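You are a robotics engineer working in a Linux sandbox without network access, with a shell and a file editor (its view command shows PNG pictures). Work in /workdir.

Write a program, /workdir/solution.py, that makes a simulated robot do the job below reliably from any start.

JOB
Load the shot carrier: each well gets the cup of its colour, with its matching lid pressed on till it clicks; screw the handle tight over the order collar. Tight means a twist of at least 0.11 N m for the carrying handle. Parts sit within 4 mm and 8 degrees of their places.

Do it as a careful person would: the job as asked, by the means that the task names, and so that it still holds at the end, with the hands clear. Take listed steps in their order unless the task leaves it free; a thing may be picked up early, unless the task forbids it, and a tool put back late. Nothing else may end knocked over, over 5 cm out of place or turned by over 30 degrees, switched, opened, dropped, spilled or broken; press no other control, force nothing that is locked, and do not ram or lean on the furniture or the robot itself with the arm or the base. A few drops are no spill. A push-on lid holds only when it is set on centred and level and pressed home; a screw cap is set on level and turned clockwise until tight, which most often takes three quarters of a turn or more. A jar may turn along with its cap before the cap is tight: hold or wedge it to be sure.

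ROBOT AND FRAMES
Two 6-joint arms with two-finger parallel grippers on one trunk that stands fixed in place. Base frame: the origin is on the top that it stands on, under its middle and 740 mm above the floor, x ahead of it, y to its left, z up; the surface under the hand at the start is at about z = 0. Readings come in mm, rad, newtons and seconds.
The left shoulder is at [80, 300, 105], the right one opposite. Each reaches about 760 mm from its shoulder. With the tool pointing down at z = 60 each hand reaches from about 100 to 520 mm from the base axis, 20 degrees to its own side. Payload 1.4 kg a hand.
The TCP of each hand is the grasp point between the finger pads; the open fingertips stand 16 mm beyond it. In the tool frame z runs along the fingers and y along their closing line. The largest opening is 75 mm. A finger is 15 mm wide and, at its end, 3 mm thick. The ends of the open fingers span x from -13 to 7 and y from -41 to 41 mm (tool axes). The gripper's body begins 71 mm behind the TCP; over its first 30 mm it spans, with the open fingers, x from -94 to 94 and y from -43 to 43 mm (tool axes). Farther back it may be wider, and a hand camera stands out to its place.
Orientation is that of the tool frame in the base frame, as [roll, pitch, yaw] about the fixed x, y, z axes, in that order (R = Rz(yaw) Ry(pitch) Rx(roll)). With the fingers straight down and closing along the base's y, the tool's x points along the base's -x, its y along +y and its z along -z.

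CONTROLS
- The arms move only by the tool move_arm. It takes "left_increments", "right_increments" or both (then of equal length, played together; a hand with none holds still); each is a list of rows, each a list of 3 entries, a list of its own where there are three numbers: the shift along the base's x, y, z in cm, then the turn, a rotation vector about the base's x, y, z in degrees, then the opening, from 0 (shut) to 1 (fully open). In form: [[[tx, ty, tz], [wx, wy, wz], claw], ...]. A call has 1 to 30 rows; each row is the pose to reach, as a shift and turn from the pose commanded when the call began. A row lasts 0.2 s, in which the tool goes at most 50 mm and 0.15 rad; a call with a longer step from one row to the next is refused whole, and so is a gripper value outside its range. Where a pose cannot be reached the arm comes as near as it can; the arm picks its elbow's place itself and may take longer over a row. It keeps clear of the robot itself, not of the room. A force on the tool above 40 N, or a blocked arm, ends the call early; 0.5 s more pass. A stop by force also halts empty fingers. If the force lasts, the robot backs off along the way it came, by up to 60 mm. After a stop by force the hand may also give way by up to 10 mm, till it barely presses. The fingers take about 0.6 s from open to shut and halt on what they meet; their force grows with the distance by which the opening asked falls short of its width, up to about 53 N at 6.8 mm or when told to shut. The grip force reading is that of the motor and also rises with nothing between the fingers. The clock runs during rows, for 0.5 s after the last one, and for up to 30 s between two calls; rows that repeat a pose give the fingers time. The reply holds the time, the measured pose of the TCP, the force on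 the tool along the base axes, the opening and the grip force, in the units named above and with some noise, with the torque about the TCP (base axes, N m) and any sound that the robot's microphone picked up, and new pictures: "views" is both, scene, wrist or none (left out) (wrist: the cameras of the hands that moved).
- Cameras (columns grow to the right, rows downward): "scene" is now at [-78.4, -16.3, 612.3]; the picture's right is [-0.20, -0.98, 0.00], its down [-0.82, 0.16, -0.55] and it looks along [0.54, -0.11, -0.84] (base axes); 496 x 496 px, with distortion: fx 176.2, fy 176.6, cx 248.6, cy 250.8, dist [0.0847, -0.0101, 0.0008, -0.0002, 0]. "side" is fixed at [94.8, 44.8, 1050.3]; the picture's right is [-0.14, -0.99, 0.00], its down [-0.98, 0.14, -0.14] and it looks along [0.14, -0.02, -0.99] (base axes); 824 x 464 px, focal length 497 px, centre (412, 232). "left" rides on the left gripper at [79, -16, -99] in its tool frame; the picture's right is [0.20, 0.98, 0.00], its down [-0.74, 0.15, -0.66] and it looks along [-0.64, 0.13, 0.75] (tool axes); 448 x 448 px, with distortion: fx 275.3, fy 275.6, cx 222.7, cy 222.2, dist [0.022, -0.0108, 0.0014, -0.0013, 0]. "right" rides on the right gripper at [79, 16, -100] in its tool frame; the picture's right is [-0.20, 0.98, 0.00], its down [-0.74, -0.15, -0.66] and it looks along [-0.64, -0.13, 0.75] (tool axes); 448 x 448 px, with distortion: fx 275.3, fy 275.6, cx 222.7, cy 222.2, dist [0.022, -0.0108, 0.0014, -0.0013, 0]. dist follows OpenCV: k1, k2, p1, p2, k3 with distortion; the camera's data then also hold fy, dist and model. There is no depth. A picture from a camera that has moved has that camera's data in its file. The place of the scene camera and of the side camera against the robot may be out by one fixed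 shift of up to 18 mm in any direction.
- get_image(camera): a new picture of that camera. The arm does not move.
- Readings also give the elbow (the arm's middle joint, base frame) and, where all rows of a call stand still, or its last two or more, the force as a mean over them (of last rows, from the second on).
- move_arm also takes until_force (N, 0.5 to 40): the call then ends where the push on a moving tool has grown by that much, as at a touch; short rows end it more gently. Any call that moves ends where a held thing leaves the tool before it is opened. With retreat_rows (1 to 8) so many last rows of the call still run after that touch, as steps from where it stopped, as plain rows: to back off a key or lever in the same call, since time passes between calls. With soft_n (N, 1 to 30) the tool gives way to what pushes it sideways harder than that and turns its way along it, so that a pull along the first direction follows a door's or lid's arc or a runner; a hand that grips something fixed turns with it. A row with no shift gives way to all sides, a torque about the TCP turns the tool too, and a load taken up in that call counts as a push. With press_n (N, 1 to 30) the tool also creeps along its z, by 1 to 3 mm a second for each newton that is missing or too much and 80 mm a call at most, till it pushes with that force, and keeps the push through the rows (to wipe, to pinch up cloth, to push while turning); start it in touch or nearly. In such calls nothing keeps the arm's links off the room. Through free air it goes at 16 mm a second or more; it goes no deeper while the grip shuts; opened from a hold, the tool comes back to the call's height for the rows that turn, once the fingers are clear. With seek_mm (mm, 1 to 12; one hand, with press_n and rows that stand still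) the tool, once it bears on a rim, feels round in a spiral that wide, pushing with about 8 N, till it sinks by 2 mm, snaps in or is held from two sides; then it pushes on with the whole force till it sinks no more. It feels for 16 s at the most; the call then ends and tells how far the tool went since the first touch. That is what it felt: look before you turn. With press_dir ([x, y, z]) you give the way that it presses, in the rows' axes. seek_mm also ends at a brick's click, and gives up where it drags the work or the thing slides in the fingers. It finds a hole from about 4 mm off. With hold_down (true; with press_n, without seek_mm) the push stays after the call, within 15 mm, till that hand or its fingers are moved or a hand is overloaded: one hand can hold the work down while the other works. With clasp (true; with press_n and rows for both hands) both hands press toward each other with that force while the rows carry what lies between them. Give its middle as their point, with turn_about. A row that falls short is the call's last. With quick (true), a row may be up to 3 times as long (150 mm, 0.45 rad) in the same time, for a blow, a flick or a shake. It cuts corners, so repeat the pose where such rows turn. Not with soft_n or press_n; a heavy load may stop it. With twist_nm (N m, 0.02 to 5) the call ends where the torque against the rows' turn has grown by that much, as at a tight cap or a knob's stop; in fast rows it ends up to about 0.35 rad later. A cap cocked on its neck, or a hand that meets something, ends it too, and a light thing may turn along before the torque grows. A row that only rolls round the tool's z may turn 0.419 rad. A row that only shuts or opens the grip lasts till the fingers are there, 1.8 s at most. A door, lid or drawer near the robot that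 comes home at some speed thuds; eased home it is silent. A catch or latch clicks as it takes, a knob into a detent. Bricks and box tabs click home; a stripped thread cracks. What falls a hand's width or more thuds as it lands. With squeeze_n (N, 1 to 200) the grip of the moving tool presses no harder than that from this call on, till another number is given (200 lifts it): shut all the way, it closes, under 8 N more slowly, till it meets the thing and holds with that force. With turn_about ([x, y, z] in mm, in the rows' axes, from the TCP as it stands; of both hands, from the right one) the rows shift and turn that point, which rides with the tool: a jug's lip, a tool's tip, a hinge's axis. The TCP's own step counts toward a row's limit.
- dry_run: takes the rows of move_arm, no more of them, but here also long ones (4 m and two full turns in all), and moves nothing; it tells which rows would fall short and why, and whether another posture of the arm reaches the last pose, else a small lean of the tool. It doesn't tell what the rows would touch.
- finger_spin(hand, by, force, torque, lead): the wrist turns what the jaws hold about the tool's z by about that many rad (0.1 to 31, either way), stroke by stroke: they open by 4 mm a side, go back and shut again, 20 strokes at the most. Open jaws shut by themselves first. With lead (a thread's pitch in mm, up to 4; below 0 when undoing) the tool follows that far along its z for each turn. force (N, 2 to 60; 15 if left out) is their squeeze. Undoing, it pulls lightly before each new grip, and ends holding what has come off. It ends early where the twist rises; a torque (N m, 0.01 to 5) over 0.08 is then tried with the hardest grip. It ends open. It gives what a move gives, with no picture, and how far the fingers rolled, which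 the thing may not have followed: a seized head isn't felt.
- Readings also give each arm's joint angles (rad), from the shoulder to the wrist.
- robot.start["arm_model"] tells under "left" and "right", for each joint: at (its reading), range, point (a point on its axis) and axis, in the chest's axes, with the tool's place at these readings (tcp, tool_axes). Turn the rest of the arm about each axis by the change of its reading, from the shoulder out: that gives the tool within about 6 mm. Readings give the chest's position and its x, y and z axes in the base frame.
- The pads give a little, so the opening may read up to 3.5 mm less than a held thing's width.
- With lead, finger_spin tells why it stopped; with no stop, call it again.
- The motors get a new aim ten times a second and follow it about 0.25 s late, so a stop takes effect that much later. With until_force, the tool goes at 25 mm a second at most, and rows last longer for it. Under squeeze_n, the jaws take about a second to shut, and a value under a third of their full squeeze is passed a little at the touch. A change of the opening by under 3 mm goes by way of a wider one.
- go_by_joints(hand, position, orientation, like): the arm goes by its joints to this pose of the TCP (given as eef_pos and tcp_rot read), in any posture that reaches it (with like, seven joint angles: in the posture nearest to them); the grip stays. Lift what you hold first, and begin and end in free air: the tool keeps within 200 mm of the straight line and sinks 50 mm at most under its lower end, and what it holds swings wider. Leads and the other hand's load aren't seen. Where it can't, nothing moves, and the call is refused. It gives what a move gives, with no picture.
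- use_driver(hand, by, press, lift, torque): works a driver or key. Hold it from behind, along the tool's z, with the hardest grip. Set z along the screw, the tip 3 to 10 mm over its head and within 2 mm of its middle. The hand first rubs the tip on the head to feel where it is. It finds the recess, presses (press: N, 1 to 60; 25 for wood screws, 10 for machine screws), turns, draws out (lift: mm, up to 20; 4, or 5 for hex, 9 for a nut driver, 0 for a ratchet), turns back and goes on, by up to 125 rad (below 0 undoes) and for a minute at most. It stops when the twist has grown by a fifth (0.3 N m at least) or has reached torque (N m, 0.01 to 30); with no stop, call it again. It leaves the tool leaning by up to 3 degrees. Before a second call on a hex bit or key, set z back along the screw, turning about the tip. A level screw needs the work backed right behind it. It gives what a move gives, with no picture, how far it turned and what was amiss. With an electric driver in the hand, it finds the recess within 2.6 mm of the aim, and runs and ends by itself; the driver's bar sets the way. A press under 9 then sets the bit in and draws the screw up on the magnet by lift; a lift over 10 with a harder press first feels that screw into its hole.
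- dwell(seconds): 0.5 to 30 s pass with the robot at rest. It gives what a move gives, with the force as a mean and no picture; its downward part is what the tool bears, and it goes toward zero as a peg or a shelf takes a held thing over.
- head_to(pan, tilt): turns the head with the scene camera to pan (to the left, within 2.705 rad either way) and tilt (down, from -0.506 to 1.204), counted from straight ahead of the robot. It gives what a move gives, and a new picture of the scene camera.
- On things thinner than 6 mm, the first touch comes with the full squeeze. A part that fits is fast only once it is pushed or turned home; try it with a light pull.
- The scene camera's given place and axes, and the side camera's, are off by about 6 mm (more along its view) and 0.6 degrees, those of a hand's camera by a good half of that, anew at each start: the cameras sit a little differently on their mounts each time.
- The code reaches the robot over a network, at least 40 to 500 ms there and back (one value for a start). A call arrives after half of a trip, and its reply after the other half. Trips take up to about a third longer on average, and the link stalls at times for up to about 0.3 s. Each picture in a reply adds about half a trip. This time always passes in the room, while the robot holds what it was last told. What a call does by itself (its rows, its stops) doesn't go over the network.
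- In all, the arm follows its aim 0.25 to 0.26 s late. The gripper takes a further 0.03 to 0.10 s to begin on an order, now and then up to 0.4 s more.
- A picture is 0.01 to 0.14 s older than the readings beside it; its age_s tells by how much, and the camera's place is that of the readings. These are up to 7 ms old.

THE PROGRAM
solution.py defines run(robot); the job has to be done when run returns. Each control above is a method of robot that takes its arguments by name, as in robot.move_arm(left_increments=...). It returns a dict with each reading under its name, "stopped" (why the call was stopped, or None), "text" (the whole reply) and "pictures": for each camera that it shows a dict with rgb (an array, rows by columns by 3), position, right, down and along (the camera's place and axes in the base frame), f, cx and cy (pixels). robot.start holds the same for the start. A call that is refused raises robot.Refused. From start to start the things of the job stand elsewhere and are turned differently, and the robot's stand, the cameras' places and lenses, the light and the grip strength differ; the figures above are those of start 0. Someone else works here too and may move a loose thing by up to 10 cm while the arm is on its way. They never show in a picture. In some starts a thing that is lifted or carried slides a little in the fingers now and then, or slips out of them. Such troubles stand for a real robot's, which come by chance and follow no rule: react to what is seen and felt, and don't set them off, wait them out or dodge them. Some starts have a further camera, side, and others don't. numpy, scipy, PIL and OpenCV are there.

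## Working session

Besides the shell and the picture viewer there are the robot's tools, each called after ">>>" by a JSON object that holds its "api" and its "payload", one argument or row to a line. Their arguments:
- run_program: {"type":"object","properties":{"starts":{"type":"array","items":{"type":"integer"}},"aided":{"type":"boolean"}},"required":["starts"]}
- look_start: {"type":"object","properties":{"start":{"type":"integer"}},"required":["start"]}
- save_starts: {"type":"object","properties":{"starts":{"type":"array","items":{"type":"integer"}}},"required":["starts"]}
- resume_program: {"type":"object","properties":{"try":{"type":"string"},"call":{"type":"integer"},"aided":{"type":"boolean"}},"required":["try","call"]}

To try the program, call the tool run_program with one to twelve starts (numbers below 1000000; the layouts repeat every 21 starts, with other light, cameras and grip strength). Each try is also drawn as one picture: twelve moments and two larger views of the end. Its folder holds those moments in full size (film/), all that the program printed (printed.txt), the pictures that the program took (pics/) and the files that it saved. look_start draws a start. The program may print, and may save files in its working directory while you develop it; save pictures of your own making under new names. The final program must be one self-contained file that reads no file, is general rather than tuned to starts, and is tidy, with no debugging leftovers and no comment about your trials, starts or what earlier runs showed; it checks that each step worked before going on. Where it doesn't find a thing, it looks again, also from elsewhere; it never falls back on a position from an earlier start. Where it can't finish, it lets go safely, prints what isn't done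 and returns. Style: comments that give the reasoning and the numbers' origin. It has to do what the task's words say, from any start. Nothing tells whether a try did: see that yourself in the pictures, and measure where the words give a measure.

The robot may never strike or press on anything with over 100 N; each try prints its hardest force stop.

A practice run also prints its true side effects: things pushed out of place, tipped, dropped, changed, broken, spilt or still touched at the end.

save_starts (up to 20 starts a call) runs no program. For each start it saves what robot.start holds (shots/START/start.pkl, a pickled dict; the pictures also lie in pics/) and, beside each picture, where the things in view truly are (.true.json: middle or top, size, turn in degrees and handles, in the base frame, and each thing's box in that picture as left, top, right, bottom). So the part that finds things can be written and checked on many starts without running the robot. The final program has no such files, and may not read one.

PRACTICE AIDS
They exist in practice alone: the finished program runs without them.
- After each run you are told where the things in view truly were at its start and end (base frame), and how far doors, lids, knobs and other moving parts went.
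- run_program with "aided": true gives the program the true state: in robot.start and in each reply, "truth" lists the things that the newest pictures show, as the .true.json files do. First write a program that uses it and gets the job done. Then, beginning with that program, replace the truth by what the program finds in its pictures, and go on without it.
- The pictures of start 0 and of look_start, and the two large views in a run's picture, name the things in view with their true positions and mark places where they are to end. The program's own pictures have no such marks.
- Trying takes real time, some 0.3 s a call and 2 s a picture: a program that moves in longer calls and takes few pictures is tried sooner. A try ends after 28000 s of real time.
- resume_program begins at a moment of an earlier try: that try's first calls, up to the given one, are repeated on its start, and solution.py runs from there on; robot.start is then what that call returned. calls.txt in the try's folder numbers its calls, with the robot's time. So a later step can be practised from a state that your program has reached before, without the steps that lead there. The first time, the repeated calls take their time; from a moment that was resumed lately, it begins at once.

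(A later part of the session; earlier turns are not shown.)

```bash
                log("carrier moved", carrier.p, self.carrier.p, len(own))  # DEV
                self.carrier = carrier  # the landmark was moved meanwhile
            else:
                raise Failed(f"the {arm.hand} camera does not see the carrier well")
            views += own
        views.append(scene)
        wanted = [Thing(kind, colour, np.zeros(3)) for kind in ("cup", "lid") for colour in COLOURS]
        wanted += [Thing(kind, None, np.zeros(3)) for kind in ("collar", "handle", "stand")]
        keep("survey", views=views, job=self)  # DEV
        for thing, score in self.identify(views, wanted).items():
            if score < SURE and thing.kind != "stand" and thing.colour in (None, *self.wells):
                self.seek(thing)


''')
sub('h_','''class Survey(Room):''','''SEEN, SURE = 0.55, 0.8  # scores of a part's probes; a clear sight of it gives about 1


class Survey(Room):''')
sub('g_','''    spots = np.vstack([view.on_level(2 * np.argwhere((view.like(stuff) - view.hidden)[::2, ::2] > 0.6)[:, ::-1], top[0, 2])
                       for view in views])
''','''    spots = np.vstack([view.on_level(2 * np.argwhere((view.like(stuff) - view.hidden)[::2, ::2] > 0.6)[:, ::-1], top[0, 2])
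                       for view in views] + [thing.place])
''')
E
cat > ../src/i_hands.py <<'E'
# ---------------------------------------------------------------------------- picking and placing

# How each kind is held: the height on its axis that comes to (x, z) of the tool frame, and the squeeze.
# A cup hangs by its rim with the fingertips still above the well's ring; the collar is taken by its upper half.
Hold = namedtuple("Hold", "height x z squeeze")
HOLDS = {"cup": Hold(51, -6, -8, 18), "lid": Hold(6, -0.5, 10, 30), "collar": Hold(14, -1, 8, 25),
         "handle": Hold(96, -3, 2, 50)}
Stance = namedtuple("Stance", "cost yaw opening")
Plan = namedtuple("Plan", "cost arm tilt take put")
OVER_CUPS = CUP_HEIGHT + 10  # fingertips at this height pass over all that stands on the table but the handle
OVER_LOAD = DECK + LID_SEAT + LID_HEIGHT + 10  # and a part's foot at this one, over all on the carrier


def hold_pose(thing, foot, yaw, tilt):
    """The tool's pose that holds a thing standing at foot, with the fingertips at least 1.5 mm above that."""
    hold, axes = HOLDS[thing.kind], tool_axes(yaw, tilt)
    pose = Pose(foot + hold.height * UP - axes @ [hold.x, 0, hold.z], axes)
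    return pose.raised(max(0, foot[2] + 1.5 - tip_height(pose)))


def tip_height(pose):
    return pose(FINGER[:3])[:, 2].min()


def hover_height(thing, pose):
    """How far above a holding pose the hand stops to look."""
    return max(OVER_CUPS, thing.place[2] + thing.height + 10) - tip_height(pose)


def longest_run(stances):
    """The most stances that follow each other without a gap in yaw."""
    gaps = np.nonzero(np.diff([s.yaw for s in stances]) > 11 * DEG)[0] + 1
    return max((stances[a:b] for a, b in zip([0, *gaps], [*gaps, len(stances)])), key=len)


class Hands(Survey):
    """Takes things and sets them down."""

    def stances(self, arm, thing, foot, tilt, openings, lift, widest=120, least_margin=0.03):
        """Each way to hold a thing at foot, and `lift` above it, turned up to `widest` degrees from the arm."""
        gap = self.obstacles(arm, [thing])
        found = []
        for turn in range(-widest, widest + 1, 10):
            yaw = self.bearing(arm, foot) + turn * DEG
            pose = hold_pose(thing, foot, yaw, tilt)
            joints = arm.joints_for(pose)
            margin = min(joint_margin(joints), joint_margin(arm.joints_for(pose.raised(lift))))
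            for opening in openings if margin > least_margin else ():
                clear = gap(arm_balls(arm, joints, opening))
                if clear > 1:
                    cost = (turn / 45) ** 2 + 60 / min(clear, 20) + 0.3 / min(margin, 0.15)
                    found.append(Stance(cost + 0.3 * (openings[0] - opening), yaw, opening))
        return found

    def choose(self, thing, goal, screwing=False):
        """The best arm and stances to take a thing and to set its foot down at goal, or None."""
        openings = [min(WIDE, 2 * thing.radius + spare) for spare in (24, 11)]
        plans = []
        for arm, tilt in itertools.product(self.arms.values(), np.arange(0, 56, 5) * DEG):
            hover = hover_height(thing, hold_pose(thing, thing.place, 0, tilt))
            take = min(self.stances(arm, thing, thing.place, tilt, openings, hover), default=None)
            if take is None:
                continue
            if screwing:  # from the anticlockwise end of as long a stroke as there is room for
                run = longest_run(self.stances(arm, thing, goal, tilt, openings[:1], OVER_LOAD - goal[2], 60, 0.07))
                put = run[-1]._replace(cost=100 / len(run)) if len(run) > 3 else None
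            else:
                lift = OVER_LOAD - goal[2] if goal[2] else hover
                put = min(self.stances(arm, thing, goal, tilt, [2 * thing.radius + 5], lift), default=None)
            if put:  # at about 15 degrees the camera sees the held thing and its place best
                plans.append(Plan(take.cost + put.cost + (tilt / DEG - 15) ** 2 / 80, arm, tilt, take, put))
        return min(plans, key=lambda plan: plan.cost, default=None)

    def locate(self, view, thing, span):
        """A thing's foot, if the view shows it within about `span` of where it was."""
        guess = Pose(thing.place)
        places = thing.place * [1, 1, 0] + grid(*[np.arange(-span, span + 1, 3)] * 2, [0])
        probes = [(points + thing.place[2] * UP, stuff, weight) for points, stuff, weight in part_probes(thing)]
        rough = Pose(best_place([view], probes, places, (3, 3, 0))[0] + thing.place[2] * UP)
        fit = max((fit_outline(view, thing.solids, guess, (span, span, 3), 0, start=start) for start in (guess, rough)),
                  key=lambda fit: fit.share)
        log("locate", thing.name, fit.share, fit.count, (fit.pose.p - thing.place).round(1), fit.pose.p.round(1), true_miss(self, thing.name, fit.pose.p))  # DEV
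        keep("locate", view=view, solids=thing.solids, pose=fit.pose, name=thing.name, guess=guess)  # DEV
        if fit.share < 0.5:
            raise Failed(f"the {thing.name} is not where it was")
        thing.place = fit.pose.p

    def grasp(self, thing, plan, wary=True):
        """Go down round a thing in three stages, looking after each, and shut the fingers on it."""
        def goal():
            return hold_pose(thing, thing.place, plan.take.yaw, plan.tilt)

        arm = plan.arm
        self.park(self.other(arm))
        self.travel(arm, goal().raised(hover_height(thing, goal())))
        view = arm.look()
        self.locate(view, thing, 15)
        for stray in self.strays(view, thing) if wary else ():
            log("stray", stray.name)  # DEV
            self.seek(stray)
            raise Failed(f"the {stray.name} was in the way")
        arm.opening = plan.take.opening
        for height in (thing.place[2] + thing.height + 4 - tip_height(goal()), 0):
            arm.settle(goal().raised(height))
            self.locate(arm.look(), thing, 3)
        log("grasp miss", (goal().p - arm.pose.p).round(2))  # DEV
        if norm(goal().p - arm.pose.p) > 1.5:
            arm.settle(goal())
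        arm.grasp = arm.grip = arm.pose.inverse() * Pose(thing.place, rot_z(plan.take.yaw))
        arm.grasp.p[1] = 0  # the fingers draw it to their middle
        arm.set_opening(0, squeeze_n=HOLDS[thing.kind].squeeze)
        arm.held, thing.seat = thing, None
        log("gripped", arm.width, arm.reply[arm.hand + "_grip_force"])  # DEV
        if not arm.is_holding():
            raise Failed(f"the fingers shut to {arm.width:.0f} mm on the {thing.name}")

    def pick(self, thing, plan, wary=True):
        arm = plan.arm
        self.grasp(thing, plan, wary)
        arm.glide(arm.aim().raised(hover_height(thing, arm.pose) - 3), step=8)
        self.measure_grip(arm, arm.look())

    def measure_grip(self, arm, view):
        """See how the held thing sits between the fingers, and mask it in the view."""
        def fit_from(start, looseness):
            return fit_outline(in_tool, thing.solids, arm.grasp, (2 * looseness, 0.5, 2 * looseness),
                               np.array([1, 3 * looseness, 1]) * DEG, pivot=HOLDS[thing.kind].height * UP, start=start)

        thing, in_tool = arm.held, view.unmasked(arm.mount)
        if not arm.is_holding():
            raise Failed(f"the {thing.name} slipped out of the fingers")
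        fit = fit_from(arm.grip, 1)
        if fit.share < 0.68:  # it may have slid or swung between the pads
            slid = max((fit_from(Pose([x, 0, z], rot_y(swing * DEG)) * arm.grip, 3)
                        for x, z, swing in grid([-4, 4], [0, 6], [-10, 0, 10])), key=lambda fit: fit.share)
            if slid.share > fit.share + 0.1:
                log("slid", fit.share, slid.share)  # DEV
                fit, arm.grasp = slid, slid.pose
        log("grip", thing.name, arm.width, fit.share, fit.count, (fit.pose.p - arm.grip.p).round(1), (rotvec(fit.pose.R @ arm.grip.R.T) / DEG).round(1), true_miss(self, thing.name, arm.pose(fit.pose.p)))  # DEV
        keep("grip", view=in_tool, solids=thing.solids, pose=fit.pose, name=thing.name, guess=arm.grip)  # DEV
        if fit.share > 0.5:
            arm.grip = fit.pose
        hide_solids(view, thing.solids, arm.pose * arm.grip)

    def lower(self, arm, goal, height):
        """Shake the held thing down toward `height` above goal; returns how high it stays."""
        arm.glide(goal.raised(height), step=1.5, shake=0.7, calm=5)
        log("lowered to", height, (rot_z(-yaw_and_tilt(goal.R)[0]) @ (arm.pose(arm.grip.p) - goal(arm.grip.p))).round(1), arm.reply[arm.hand + "_force"], true_miss(self, arm.held.name, goal(arm.grip.p)))  # DEV
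        return arm.pose.p[2] - goal.p[2]

    def let_go(self, arm):
        """Open just enough to clear the thing, and rise until the fingertips are above it."""
        thing = arm.held
        thing.place = arm.pose(arm.grip.p)
        arm.set_opening(2 * thing.radius + 6)
        arm.held = None
        arm.glide(arm.aim().raised(thing.place[2] + thing.height + 12 - tip_height(arm.pose)), step=3, shake=0.5)
        log("let go", thing.name, true_miss(self, thing.name, thing.place))  # DEV

    def free_spots(self, thing):
        """Places with room for the fingers, nearest first; between the arms and the things there is surely table."""
        known = [arm_base(hand) for hand in SIDE] + [self.carrier.p] + [t.place for t in self.things.values()]
        table = cv2.convexHull(np.float32(known)[:, :2].copy())
        spots = np.array([s for s in grid(np.arange(150, 600, 30), np.arange(-420, 421, 30), [0])
                          if cv2.pointPolygonTest(table, tuple(s[:2]), False) > 0])
        room = [norm((spots - t.place)[:, :2]) - t.radius for t in self.things.values() if t is not thing]
        room += [norm(spots - self.carrier.p) - 79, -self.leaflet.inverse()(spots)[:, 0]]
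        spots = spots[np.min(room, axis=0) > thing.radius + 25]
        return spots[np.argsort(norm(spots - thing.place))]

    def set_down(self, arm, spot, yaw):
        thing = arm.held
        goal = Pose(spot, rot_z(yaw)) * arm.grip.inverse()
        self.travel(arm, goal.raised(25))
        arm.settle(goal.raised(12))
        for depth in (4, 9, 14):  # until the table holds it up
            if self.lower(arm, goal, -depth) > 2.5 - depth:
                break
        self.let_go(arm)
        thing.place[2] = 0

    def relay(self, thing, goal, screwing, limit):
        """Set a thing down where an arm can take it to goal at less cost than limit; False if there is no such place."""
        stand_in, choices = copy.copy(thing), []
        spots = self.free_spots(thing)
        for spot in spots[::len(spots) // 14 + 1]:
            stand_in.place = spot
            second = self.choose(stand_in, goal, screwing)
            first = second and second.cost < limit and self.choose(thing, spot)
            if first:
                choices.append((first.cost / 2 + second.cost + norm(spot - thing.place) / 200, first, spot))
        if choices:
            _, plan, spot = min(choices, key=lambda choice: choice[0])
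            log("relay", thing.name, spot, plan.arm.hand, plan.tilt / DEG)  # DEV
            self.pick(thing, plan)
            self.set_down(plan.arm, spot, plan.put.yaw)
            self.rise(plan.arm)
        return bool(choices)

    def free_hand(self, arm):
        """After a mishap: put back on the table what the hand still holds, and lift it clear."""
        thing = arm.held
        if arm.is_holding():
            tilt = yaw_and_tilt(arm.grip.R.T)[1]
            for spot in self.free_spots(thing):
                stance = min(self.stances(arm, thing, spot, tilt, [2 * thing.radius + 6], 45, least_margin=0.08), default=None)
                if stance:
                    self.set_down(arm, spot, stance.yaw)
                    break
            else:
                raise Failed(f"there is no room to put the {thing.name} down")
        arm.held = None
        self.rise(arm)


E
rm ../src/i_job.py
cat > ../src/j_job.py <<'E'
# ---------------------------------------------------------------------------- the job

PITCH, THREAD = 1.25, 4.0  # M8; the handle first rests on the thread this far above the collar
# How far above its seat each kind meets its counterpart, and how well it has to be centred there.
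ENTRY = {"collar": (STUD_TOP - DECK, 0.6), "cup": (WELL_TOP - DECK, 1.0), "lid": (CUP_HEIGHT - LID_SEAT, 0.7),
         "handle": (STUD_TOP - DECK - COLLAR_HEIGHT - THREAD, 0.6)}


class Job(Hands):
    def measure_carrier(self, view):
        """The carrier's pose in a view, if it shows well enough; the room's map follows it."""
        solids = self.loaded_solids()
        fit = fit_outline(view, solids, self.carrier, (4, 4, 2), np.array([0.4, 0.4, 3]) * DEG)
        if fit.share < 0.6:
            tops = {t.colour: t.seat[2] + t.solids[0].top for kind in ("cup", "lid")
                    for t in self.things.values() if t.kind == kind and t.seat is not None}
            rough = find_carrier(view, self.wells, self.carrier.p, tops)[0]
            moved = fit_outline(view, solids, rough, (10, 10, 2), np.array([0.4, 0.4, 8]) * DEG, (9, 6, 4, 2.5, 2))
            log("carrier search", fit.share, moved.share)  # DEV
            fit = moved if moved.share > fit.share + 0.1 else fit
        log("carrier", fit.share, fit.count, (fit.pose.p - self.carrier.p).round(1), (rotvec(fit.pose.R @ self.carrier.R.T) / DEG).round(1))  # DEV
        keep("carrier", view=view, solids=solids, pose=fit.pose, name="carrier")  # DEV
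        if fit.share < 0.45 or fit.count < 40:
            return None
        self.carrier = Pose(fit.pose.p * [1, 1, 0], turn_between(fit.pose.R[:, 2], UP) @ fit.pose.R)
        for thing in self.things.values():
            if thing.seat is not None:
                thing.place = self.carrier(thing.seat)
        return fit.pose

    def shows_seated(self, view, thing, seat):
        """Whether a view shows the thing in its seat, to within the 4 mm that the job allows."""
        others = [s._replace(stuff="plain") for s in self.loaded_solids(thing)]
        carrier = self.measure_carrier(view) or self.carrier
        fit = fit_outline(view, moved_solids(thing.solids, seat) + others, carrier, 2, 0, (4, 2.5, 2))
        log("seated?", thing.name, fit.share, fit.count, (fit.pose.p - carrier.p).round(1), true_miss(self, thing.name, carrier(seat)))  # DEV
        keep("seated", view=view, solids=moved_solids(thing.solids, seat) + others, pose=fit.pose, name=thing.name)  # DEV
        return fit.share > 0.5 and norm(fit.pose.p - carrier.p) < 4

    def line_up(self, arm, seat, yaw):
        """Bring the held thing upright to just above a seat; returns the tool's pose that seats it."""
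        entry, tolerance = ENTRY[arm.held.kind]
        goal = Pose(self.carrier(seat), rot_z(yaw)) * arm.grip.inverse()
        for _ in range(6):
            far = norm((goal.p - arm.pose.p)[:2]) > 12
            if far:
                self.travel(arm, goal.raised(OVER_LOAD - seat[2] - 3))
            else:
                arm.settle(goal.raised(entry + 5))
            view = arm.look()
            self.measure_grip(arm, view)
            carrier = self.measure_carrier(view)
            if carrier is None:
                raise Failed("the carrier is not where it was")
            goal = Pose(carrier(seat), rot_z(yaw)) * arm.grip.inverse()
            miss = goal(arm.grip.p) - arm.pose(arm.grip.p)
            log("line up", miss.round(1))  # DEV
            if not far and norm(miss[:2]) < tolerance:
                break
        return goal

    def insert(self, arm, seat, yaw):
        """Lower the held thing into a seat; where it stays high it bears on a rim, and is lifted and aimed anew."""
        entry = ENTRY[arm.held.kind][0]
        for nudge in (0, 0, 1.5, -1.5):  # along the line of sight, where the camera is least sure
            goal = self.line_up(arm, seat, yaw).shifted(nudge * heading(yaw))
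            if (entry < 12 or self.lower(arm, goal, entry - 9) < entry - 4) and self.lower(arm, goal, -3) < 4.5:
                return goal
            arm.glide(goal.raised(entry + 5), step=3, shake=0.7)
        raise Failed(f"the {arm.held.name} does not go into its seat")

    def press(self, arm, goal, clicks):
        """Push the held lid down until it clicks; the soft arm gives about 4 N for each step."""
        for depth in range(9, 70, 6):
            if arm.clicks > clicks or arm.reply[arm.hand + "_force"][2] > 28:
                break
            self.lower(arm, goal, -depth)
        arm.glide(goal, step=6, calm=5)
        if arm.clicks == clicks:
            raise Failed(f"the {arm.held.name} did not click")

    def screw(self, arm, seat):
        """Turn the held handle clockwise about the stud, stroke by stroke, until it is tight."""
        def pose(yaw, push=0):
            sunk = min(THREAD, turned / (2 * np.pi) * PITCH)
            return Pose(self.carrier(seat) - (sunk + push) * UP, rot_z(yaw)) * arm.grip.inverse()

        def carrier_yaw():
            view = arm.look(rows=3)
            hide_solids(view, handle.solids, arm.pose * arm.grip)
            self.measure_carrier(view)
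            return np.arctan2(self.carrier.R[1, 0], self.carrier.R[0, 0])

        handle, turned, twists = arm.held, 0.0, []
        yaw, tilt = yaw_and_tilt(arm.aim().R)
        run = longest_run(self.stances(arm, handle, self.carrier(seat), tilt, [50], 3, 70, 0.07))
        while turned < 6 * 2 * np.pi:
            carrier_before = carrier_yaw()
            while yaw > run[0].yaw + 3 * DEG:
                step = min(yaw - run[0].yaw, (24 if turned < 2.6 * 2 * np.pi else 10) * DEG)
                arm.send([arm.reach(pose(y, 4)) for y in np.linspace(yaw, yaw - step, int(step / (5 * DEG)) + 2)[1:]])
                yaw, turned = yaw - step, turned + step
                dragged = wrap(carrier_before - carrier_yaw())
                twists.append(arm.reply[arm.hand + "_wrist_torque"][2])
                log("screw", round(turned / DEG), "T", twists[-1], "drag", dragged / DEG, "lag", wrap(yaw_and_tilt(arm.pose.R)[0] - yaw) / DEG, arm.reply[arm.hand + "_force"], true_screw())  # DEV
                if dragged > 3 * DEG or (len(twists) > 5 and twists[-1] > np.median(twists) + 0.25):
                    arm.glide(pose(yaw_and_tilt(arm.pose.R)[0]))
                    return
            arm.set_opening(50)
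            arm.follow([arm.reach(pose(y)) for y in np.linspace(yaw, run[-1].yaw, 22)])
            yaw = run[-1].yaw
            arm.settle(pose(yaw))
            arm.set_opening(0)
        raise Failed("the handle does not get tight")

    def try_to_load(self, thing, seat, wary):
        screwing = thing.kind == "handle"
        rest = seat + THREAD * UP * screwing
        plan = self.choose(thing, self.carrier(rest), screwing)
        # A hand that leans much sees its place badly, so the thing is first brought within better reach.
        if (plan is None or plan.tilt > 42 * DEG) and self.relay(thing, self.carrier(rest), screwing, plan.cost - 3 if plan else np.inf):
            plan = self.choose(thing, self.carrier(rest), screwing)
        if plan is None:
            raise Failed(f"no arm can take the {thing.name} to the carrier")
        arm = plan.arm
        log("plan", thing.name, plan.cost, arm.hand, plan.tilt / DEG, plan.take.yaw / DEG, plan.take.opening, plan.put.yaw / DEG)  # DEV
        self.pick(thing, plan, wary)
        clicks = arm.clicks
        goal = self.insert(arm, rest, plan.put.yaw)
        if thing.kind == "lid":
            self.press(arm, goal, clicks)
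        if screwing:
            keep("screw", job=self, rest=rest, hand=arm.hand)  # DEV
            self.screw(arm, rest)
        self.let_go(arm)
        thing.seat = seat
        arm.opening = WIDE
        if not self.shows_seated(arm.look(rows=2), thing, seat):
            self.rise(arm)
            if not any(self.shows_seated(view, thing, seat) for view in self.close_views(self.carrier.p)):
                thing.seat = None
                raise Failed(f"the {thing.name} is not in its seat")

    def load(self, name, seat):
        thing = self.things[name]
        keep("load", job=self, name=name, seat=seat)  # DEV
        for attempt in range(5):
            try:
                if attempt:
                    self.seek(thing)
                return self.try_to_load(thing, seat, wary=attempt < 3)
            except (Failed, self.robot.Refused) as error:
                log("FAILED", error)  # DEV
                trouble = error
                for arm in self.arms.values():
                    self.free_hand(arm)
        raise Failed(trouble)


E
cat > ../src/z_run.py <<'E'
def run(robot):
    robot = Rec(robot)  # DEV
    job = Job(robot)
    job.look_round()
    steps = [("collar", DECK * UP)] + [(colour + " cup", well) for colour, well in job.wells.items()]
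    steps += [(colour + " lid", well + LID_SEAT * UP) for colour, well in job.wells.items()]
    steps += [("handle", (DECK + COLLAR_HEIGHT) * UP)]
    for name, seat in steps:
        job.load(name, seat)
    for arm in job.arms.values():
        job.rise(arm)
        job.park(arm)
    log("DONE")  # DEV
E
python3 - <<'E'
from ed import *
between('h_','    def rise','    def park','''    def rise(self, arm):
        """Straight up until the fingers are above everything, leaning the hand as far as that takes; then open."""
        height = max([HANDLE_HEIGHT] + [t.place[2] + t.height for t in self.things.values()]) + 50
        for lean in range(0, 50, 5) if arm.pose.p[2] < height - 5 else ():
            pose = Pose([*arm.pose.p[:2], height], arm.pose.R @ rot_y(-lean * DEG))
            if min(joint_margin(arm.joints_for(arm.aim().toward(pose, share))) - 0.1 * share for share in (0.2, 0.5, 1)) > 0:
                arm.glide(pose)
                break
        if arm.width < WIDE - 2:
            arm.set_opening(WIDE)

''')
s=open('rec.py').read()
s=s.replace("if 'run' in globals():",'''def true_miss(job,name,p):
    """true foot minus believed foot, both relative to the carrier; and true tilt"""
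    t=_R[0] and true_rel(name)
    if not t: return ''
    c=Pose(t['carrier'][:2]+[0],rot_z(t['carrier'][2]*DEG)); a=np.arctan2(*(job.carrier.R@c.R.T)[1::-1,0]); a=wrap(12*a)/12
    q=job.carrier.p+rot_z(a)@(np.r_[t['at'],t['z'][0]]-c.p)
    return f"T{(q-p).round().astype(int)} t{t['tilt']:.0f}"
def true_screw():
    t=_R[0] and true_rel('handle')
    return f"z{t['z'][0]} t{t['tilt']} y{t['yaw']} c{t['carrier']}" if t else ''
if 'run' in globals():''')
open('rec.py','w').write(s)
E
cat > t19.py <<'E'
from mock import *
for n in range(21):
    t=time.time(); job=world(n,Job); o=[]
    steps=[("collar", DECK * UP)]+[(c+' cup',w) for c,w in job.wells.items()]+[(c+' lid',w+44*UP) for c,w in job.wells.items()]+[('handle',40*UP)]
    for name,seat in steps:
        th=job.things[name]; p=job.choose(th,job.carrier(seat),name=='handle')
        o.append(f'{p.arm.hand[0]}{p.tilt/DEG:.0f}/{p.cost:.0f}' if p else 'NONE-'+name)
        if p:
            try:
                a=p.arm; job.park(job.other(a)); g=hold_pose(th,th.place,p.take.yaw,p.tilt); job.travel(a,g.raised(hover_height(th,g))); a.settle(g)
                a.grip=a.pose.inverse()*Pose(th.place,rot_z(p.take.yaw)); a.held=th; a.set_opening(2*th.radius); a.glide(a.aim().raised(hover_height(th,a.pose)-3))
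                goal=Pose(job.carrier(seat),rot_z(p.put.yaw))*a.grip.inverse(); job.travel(a,goal.raised(OVER_LOAD-seat[2]-3)); a.settle(goal); log=lambda *a:0; job.let_go(a); a.set_opening(75)
            except Failed as e: o.append(repr(e)); a.held=None
        if name=='handle' and p:
            b=job.bearing(p.arm,job.carrier.p); ys=[(s[1]-b)/DEG for s in longest_run(job.stances(p.arm,th,job.carrier(seat),p.tilt,[50],3,70,0.07))]; o.append(f'{min(ys):.0f}..{max(ys):.0f}')
        th.seat=seat; th.place=job.carrier(seat)
    for a in job.arms.values(): job.rise(a); job.park(a); o.append(desc(a).split()[1])
    print(n,*o,job.robot.rows,'%.1fs'%(time.time()-t))
E
python3 t19.py
```

```text
   settle right [0. 0. 0.] [ 0. -0.  0. -0.  0.  0.]
   settle right [ 0. -0.  0.] [ 0. -0.  0. -0.  0. -0.]
let go collar 
   settle right [ 0. -0.  0.] [ 0. -0.  0. -0.  0. -0.]
   settle right [ 0. -0.  0.] [ 0.  0. -0.  0.  0.  0.]
let go yellow cup 
   settle right [0. 0. 0.] [ 0. -0.  0.  0.  0.  0.]
   settle right [0. 0. 0.] [ 0. -0.  0. -0.  0.  0.]
let go red cup 
   settle right [0. 0. 0.] [0. 0. 0. 0. 0. 0.]
   settle right [0. 0. 0.] [0. 0. 0. 0. 0. 0.]
let go green cup 
   settle right [ 0. -0.  0.] [ 0. -0.  0. -0.  0.  0.]
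   settle right [0. 0. 0.] [ 0. -0.  0. -0.  0.  0.]
let go yellow lid 
   settle right [0. 0. 0.] [-0. -0.  0. -0. -0. -0.]
   settle right [0. 0. 0.] [-0.  0.  0. -0.  0. -0.]
let go red lid 
   settle right [0. 0. 0.] [ 0. -0.  0. -0.  0.  0.]
   settle right [0. 0. 0.] [ 0. -0.  0. -0.  0.  0.]
let go green lid 
   settle right [0. 0. 0.] [-0. -0.  0. -0. -0. -0.]
   settle right [0. 0. 0.] [-0.  0. -0.  0. -0. -0.]
let go handle 
0 r20/29 r30/16 r10/13 r10/13 r15/18 r25/19 r15/18 r25/14 -70..70 r200 r200 947 5.1s
   settle right [0. 0. 0.] [ 0. -0.  0.  0.  0. -0.]
   settle right [0. 0. 0.] [ 0. -0.  0. -0.  0. -0.]
let go collar 
   settle right [0. 0. 0.] [-0. -0.  0. -0. -0. -0.]
   settle right [0. 0. 0.] [-0. -0.  0. -0. -0. -0.]
let go red cup 
   settle right [0. 0. 0.] [-0. -0.  0. -0. -0.  0.]
   settle right [0. 0. 0.] [-0.  0.  0. -0. -0.  0.]
let go green cup 
   settle right [ 0. -0.  0.] [ 0. -0.  0. -0.  0. -0.]
   settle right [ 0. -0.  0.] [ 0. -0.  0. -0.  0. -0.]
let go yellow lid 
   settle left [0. 0. 0.] [-0.  0.  0.  0. -0. -0.]
   settle left [0. 0. 0.] [-0. -0.  0.  0. -0. -0.]
let go red lid 
   settle left [0. 0. 0.] [ 0. -0.  0. -0.  0.  0.]
   settle left [0. 0. 0.] [ 0. -0.  0. -0.  0. -0.]
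let go green lid 
   settle left [0. 0. 0.] [ 0. -0.  0. -0.  0. -0.]
   settle left [0. 0. 0.] [ 0. -0.  0. -0.  0. -0.]
let go handle 
1 r20/29 NONE-yellow cup r20/14 r55/36 r20/18 l45/34 l15/18 l35/21 -50..50 r200 r200 852 4.0s
   settle right [0. 0. 0.] [ 0.  0.  0.  0.  0. -0.]
   settle right [0. 0. 0.] [-0.  0. -0.  0. -0. -0.]
let go collar 
   settle right [0. 0. 0.] [-0. -0.  0. -0. -0. -0.]
   settle right [0. 0. 0.] [-0. -0.  0. -0. -0.  0.]
let go yellow cup 
   settle right [0. 0. 0.] [-0. -0.  0. -0. -0. -0.]
   settle right [0. 0. 0.] [-0. -0.  0. -0. -0. -0.]
let go red cup 
   settle right [ 0. -0.  0.] [-0. -0.  0.  0. -0. -0.]
   settle right [0. 0. 0.] [-0.  0. -0.  0. -0. -0.]
let go green cup 
   settle right [0. 0. 0.] [ 0. -0.  0.  0.  0.  0.]
   settle right [0. 0. 0.] [-0. -0.  0. -0. -0. -0.]
let go yellow lid 
   settle right [0. 0. 0.] [-0. -0.  0. -0. -0. -0.]
   settle right [ 0. -0.  0.] [-0. -0.  0. -0. -0. -0.]
let go red lid 
   settle right [0. 0. 0.] [-0. -0.  0.  0. -0. -0.]
   settle right [ 0. -0.  0.] [-0. -0.  0. -0. -0. -0.]
let go green lid 
2 r20/27 r30/17 r35/21 r10/13 r15/20 r10/18 r20/18 NONE-handle r200 r200 827 4.8s
   settle right [0. 0. 0.] [-0.  0.  0.  0. -0. -0.]
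   settle right [0. 0. 0.] [-0.  0.  0.  0. -0. -0.]
let go collar 
   settle right [0. 0. 0.] [-0. -0.  0. -0. -0. -0.]
   settle right [0. 0. 0.] [-0. -0.  0. -0. -0. -0.]
let go yellow cup 
   settle right [ 0. -0.  0.] [-0. -0.  0. -0. -0. -0.]
   settle right [ 0. -0.  0.] [-0. -0.  0. -0. -0. -0.]
let go red cup 
   settle right [0. 0. 0.] [-0. -0.  0. -0. -0. -0.]
   settle right [0. 0. 0.] [-0. -0.  0.  0. -0. -0.]
let go green cup 
   settle right [0. 0. 0.] [-0. -0.  0. -0. -0. -0.]
   settle right [ 0. -0.  0.] [-0. -0.  0. -0. -0. -0.]
let go yellow lid 
   settle right [0. 0. 0.] [-0.  0.  0. -0. -0. -0.]
   settle right [0. 0. 0.] [ 0. -0.  0. -0. -0. -0.]
let go red lid 
   settle right [0. 0. 0.] [-0.  0.  0.  0. -0. -0.]
   settle right [0. 0. 0.] [-0. -0.  0. -0. -0. -0.]
let go green lid 
   settle right [ 0. -0.  0.] [-0.  0.  0.  0. -0.  0.]
   settle right [0. 0. 0.] [-0.  0.  0.  0. -0.  0.]
let go handle 
3 r25/27 r20/13 r20/15 r10/13 r15/18 r15/18 r15/18 r15/13 -70..70 r200 r200 872 5.1s
   settle right [0. 0. 0.] [-0.  0.  0. -0. -0. -0.]
   settle right [ 0. -0.  0.] [-0. -0.  0.  0. -0. -0.]
let go collar 
   settle right [ 0. -0.  0.] [-0. -0.  0. -0. -0. -0.]
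   settle right [0. 0. 0.] [-0. -0.  0. -0. -0. -0.]
let go yellow cup 
   settle right [0. 0. 0.] [-0. -0. -0.  0. -0. -0.]
   settle right [ 0. -0.  0.] [-0. -0.  0.  0. -0.  0.]
let go red cup 
   settle right [ 0. -0.  0.] [-0. -0.  0. -0. -0. -0.]
   settle right [ 0. -0.  0.] [-0. -0.  0.  0. -0. -0.]
let go green cup 
   settle right [0. 0. 0.] [-0.  0. -0.  0. -0. -0.]
   settle right [ 0. -0.  0.] [-0.  0. -0.  0. -0. -0.]
let go yellow lid 
   settle right [0. 0. 0.] [-0.  0.  0. -0. -0. -0.]
   settle right [0. 0. 0.] [-0.  0. -0.  0. -0.  0.]
let go red lid 
   settle right [0. 0. 0.] [-0.  0. -0.  0. -0. -0.]
   settle right [ 0. -0.  0.] [-0. -0.  0. -0. -0. -0.]
let go green lid 
   settle right [0. 0. 0.] [-0. -0.  0. -0. -0. -0.]
   settle right [0. 0. 0.] [-0.  0. -0.  0. -0. -0.]
let go handle 
4 r20/27 r25/15 r10/13 r25/16 r20/18 r20/18 r35/25 r30/17 -70..70 r200 r200 905 4.5s
   settle right [0. 0. 0.] [-0. -0.  0.  0. -0.  0.]
   settle right [0. 0. 0.] [ 0. -0.  0. -0.  0.  0.]
let go collar 
   settle right [0. 0. 0.] [-0. -0.  0. -0.  0. -0.]
   settle right [0. 0. 0.] [ 0. -0.  0. -0.  0. -0.]
let go yellow cup 
   settle right [0. 0. 0.] [-0.  0. -0.  0. -0. -0.]
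   settle right [0. 0. 0.] [-0.  0.  0.  0. -0. -0.]
let go red cup 
   settle right [0. 0. 0.] [-0. -0.  0. -0. -0.  0.]
   settle right [0. 0. 0.] [-0. -0.  0. -0. -0. -0.]
let go green cup 
   settle right [0. 0. 0.] [-0. -0.  0. -0. -0. -0.]
   settle right [0. 0. 0.] [-0. -0.  0. -0. -0. -0.]
let go yellow lid 
   settle right [0. 0. 0.] [-0.  0.  0.  0. -0. -0.]
   settle right [ 0. -0.  0.] [-0.  0.  0.  0. -0. -0.]
let go red lid 
   settle right [ 0. -0.  0.] [-0. -0.  0. -0. -0. -0.]
   settle right [ 0. -0.  0.] [-0. -0.  0. -0. -0. -0.]
let go green lid 
   settle right [0. 0. 0.] [-0. -0.  0. -0. -0. -0.]
   settle right [0. 0. 0.] [-0.  0. -0.  0. -0. -0.]
let go handle 
5 r20/27 r20/14 r20/14 r35/20 r15/18 r15/18 r35/25 r25/14 -70..70 r200 r200 940 5.0s
   settle right [ 0. -0.  0.] [-0. -0.  0. -0. -0. -0.]
   settle right [0. 0. 0.] [-0. -0.  0. -0. -0. -0.]
let go collar 
   settle right [0. 0. 0.] [-0. -0.  0. -0. -0.  0.]
   settle right [ 0. -0.  0.] [-0. -0.  0. -0. -0. -0.]
let go yellow cup 
   settle right [0. 0. 0.] [-0. -0.  0. -0. -0. -0.]
   settle right [0. 0. 0.] [-0. -0.  0. -0. -0.  0.]
let go red cup 
   settle left [0. 0. 0.] [-0. -0.  0. -0. -0. -0.]
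   settle left [ 0. -0.  0.] [-0. -0.  0. -0. -0. -0.]
let go green cup 
   settle left [0. 0. 0.] [-0. -0.  0. -0. -0.  0.]
   settle left [0. 0. 0.] [-0.  0.  0.  0. -0. -0.]
let go yellow lid 
   settle right [0. 0. 0.] [ 0. -0.  0. -0.  0.  0.]
   settle right [0. 0. 0.] [-0.  0. -0.  0. -0. -0.]
let go red lid 
   settle right [0. 0. 0.] [ 0. -0.  0.  0.  0.  0.]
   settle right [0. 0. 0.] [ 0. -0.  0. -0.  0. -0.]
let go green lid 
   settle right [0. 0. 0.] [-0. -0.  0. -0. -0. -0.]
   settle right [0. 0. 0.] [-0.  0.  0.  0. -0. -0.]
let go handle 
6 r20/28 r25/15 r35/20 l15/14 l25/20 r35/25 r15/18 r35/18 -70..70 r200 r200 1037 5.0s
   settle left [ 0. -0.  0.] [ 0.  0.  0. -0.  0. -0.]
   settle left [0. 0. 0.] [-0.  0.  0.  0. -0. -0.]
let go collar 
   settle left [0. 0. 0.] [-0.  0.  0. -0. -0. -0.]
   settle left [0. 0. 0.] [-0.  0.  0.  0. -0. -0.]
let go yellow cup 
   settle left [0. 0. 0.] [-0. -0.  0. -0. -0. -0.]
   settle left [0. 0. 0.] [-0.  0.  0.  0. -0. -0.]
let go red cup 
   settle left [0. 0. 0.] [ 0. -0.  0. -0.  0. -0.]
   settle left [0. 0. 0.] [ 0. -0.  0.  0.  0. -0.]
let go green cup 
   settle left [0. 0. 0.] [-0. -0.  0. -0. -0. -0.]
   settle left [0. 0. 0.] [-0. -0.  0. -0. -0. -0.]
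let go yellow lid 
   settle left [ 0. -0.  0.] [-0.  0.  0. -0. -0. -0.]
   settle left [0. 0. 0.] [-0. -0.  0. -0. -0. -0.]
let go red lid 
   settle left [0. 0. 0.] [-0. -0.  0. -0. -0. -0.]
   settle left [0. 0. 0.] [-0. -0.  0. -0. -0. -0.]
let go green lid 
   settle left [0. 0. 0.] [-0.  0.  0.  0. -0. -0.]
   settle left [0. 0. 0.] [-0. -0.  0. -0.  0.  0.]
let go handle 
7 l20/27 l10/13 l10/13 l15/13 l45/37 l30/22 l15/18 l35/18 -70..70 r200 r200 1013 6.0s
   settle left [0. 0. 0.] [-0. -0.  0. -0. -0. -0.]
   settle left [0. 0. 0.] [-0. -0.  0.  0. -0. -0.]
let go collar 
   settle left [0. 0. 0.] [0. 0. 0. 0. 0. 0.]
   settle left [0. 0. 0.] [-0.  0.  0.  0. -0. -0.]
let go yellow cup 
   settle left [0. 0. 0.] [-0. -0.  0. -0.  0.  0.]
   settle left [0. 0. 0.] [ 0.  0. -0.  0.  0.  0.]
let go red cup 
   settle left [ 0. -0.  0.] [ 0. -0.  0.  0.  0.  0.]
   settle left [0. 0. 0.] [ 0.  0.  0.  0.  0. -0.]
let go green cup 
   settle left [0. 0. 0.] [-0.  0.  0.  0. -0. -0.]
   settle left [0. 0. 0.] [-0. -0.  0. -0. -0. -0.]
let go yellow lid 
   settle left [-0. -0.  0.] [-0. -0.  0.  0. -0. -0.]
   settle left [0. 0. 0.] [-0. -0.  0. -0. -0. -0.]
let go red lid 
   settle left [0. 0. 0.] [-0. -0.  0. -0. -0. -0.]
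   settle left [ 0. -0.  0.] [-0. -0.  0. -0. -0.  0.]
let go green lid 
   settle left [-0.  0.  0.] [-0.  0. -0.  0. -0. -0.]
   settle left [ 0. -0.  0.] [-0. -0.  0. -0. -0. -0.]
let go handle 
8 l15/27 l15/13 l10/13 l15/13 l15/18 l15/18 l15/18 l30/17 -70..70 r200 r200 954 5.5s
   settle right [0. 0. 0.] [ 0. -0. -0.  0.  0.  0.]
   settle right [ 0. -0.  0.] [ 0. -0.  0. -0.  0.  0.]
let go yellow cup 
   settle left [0. 0. 0.] [-0.  0.  0. -0. -0. -0.]
   settle left [0. 0. 0.] [ 0. -0.  0. -0.  0. -0.]
let go red cup 
   settle left [-0.  0.  0.] [-0.  0. -0.  0. -0. -0.]
   settle left [-0. -0.  0.] [-0.  0.  0.  0. -0. -0.]
let go green cup 
   settle left [0. 0. 0.] [-0.  0. -0.  0. -0. -0.]
   settle left [0. 0. 0.] [-0. -0.  0. -0. -0. -0.]
let go yellow lid 
   settle left [0. 0. 0.] [-0. -0.  0. -0. -0. -0.]
   settle left [0. 0. 0.] [-0. -0.  0. -0. -0. -0.]
let go red lid 
   settle right [0. 0. 0.] [ 0. -0.  0. -0.  0. -0.]
   settle right [0. 0. 0.] [-0. -0.  0. -0.  0.  0.]
let go green lid 
   settle right [0. 0. 0.] [ 0. -0.  0. -0.  0.  0.]
   settle right [0. 0. 0.] [ 0. -0.  0. -0.  0.  0.]
let go handle 
9 NONE-collar r10/13 l45/26 l10/13 l20/24 l25/19 r30/23 r25/14 -70..70 r200 r200 957 5.2s
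   settle right [0. 0. 0.] [ 0.  0.  0. -0.  0.  0.]
   settle right [0. 0. 0.] [ 0. -0.  0. -0.  0.  0.]
let go collar 
   settle right [0. 0. 0.] [ 0. -0.  0. -0.  0. -0.]
   settle right [ 0. -0.  0.] [ 0. -0.  0. -0.  0.  0.]
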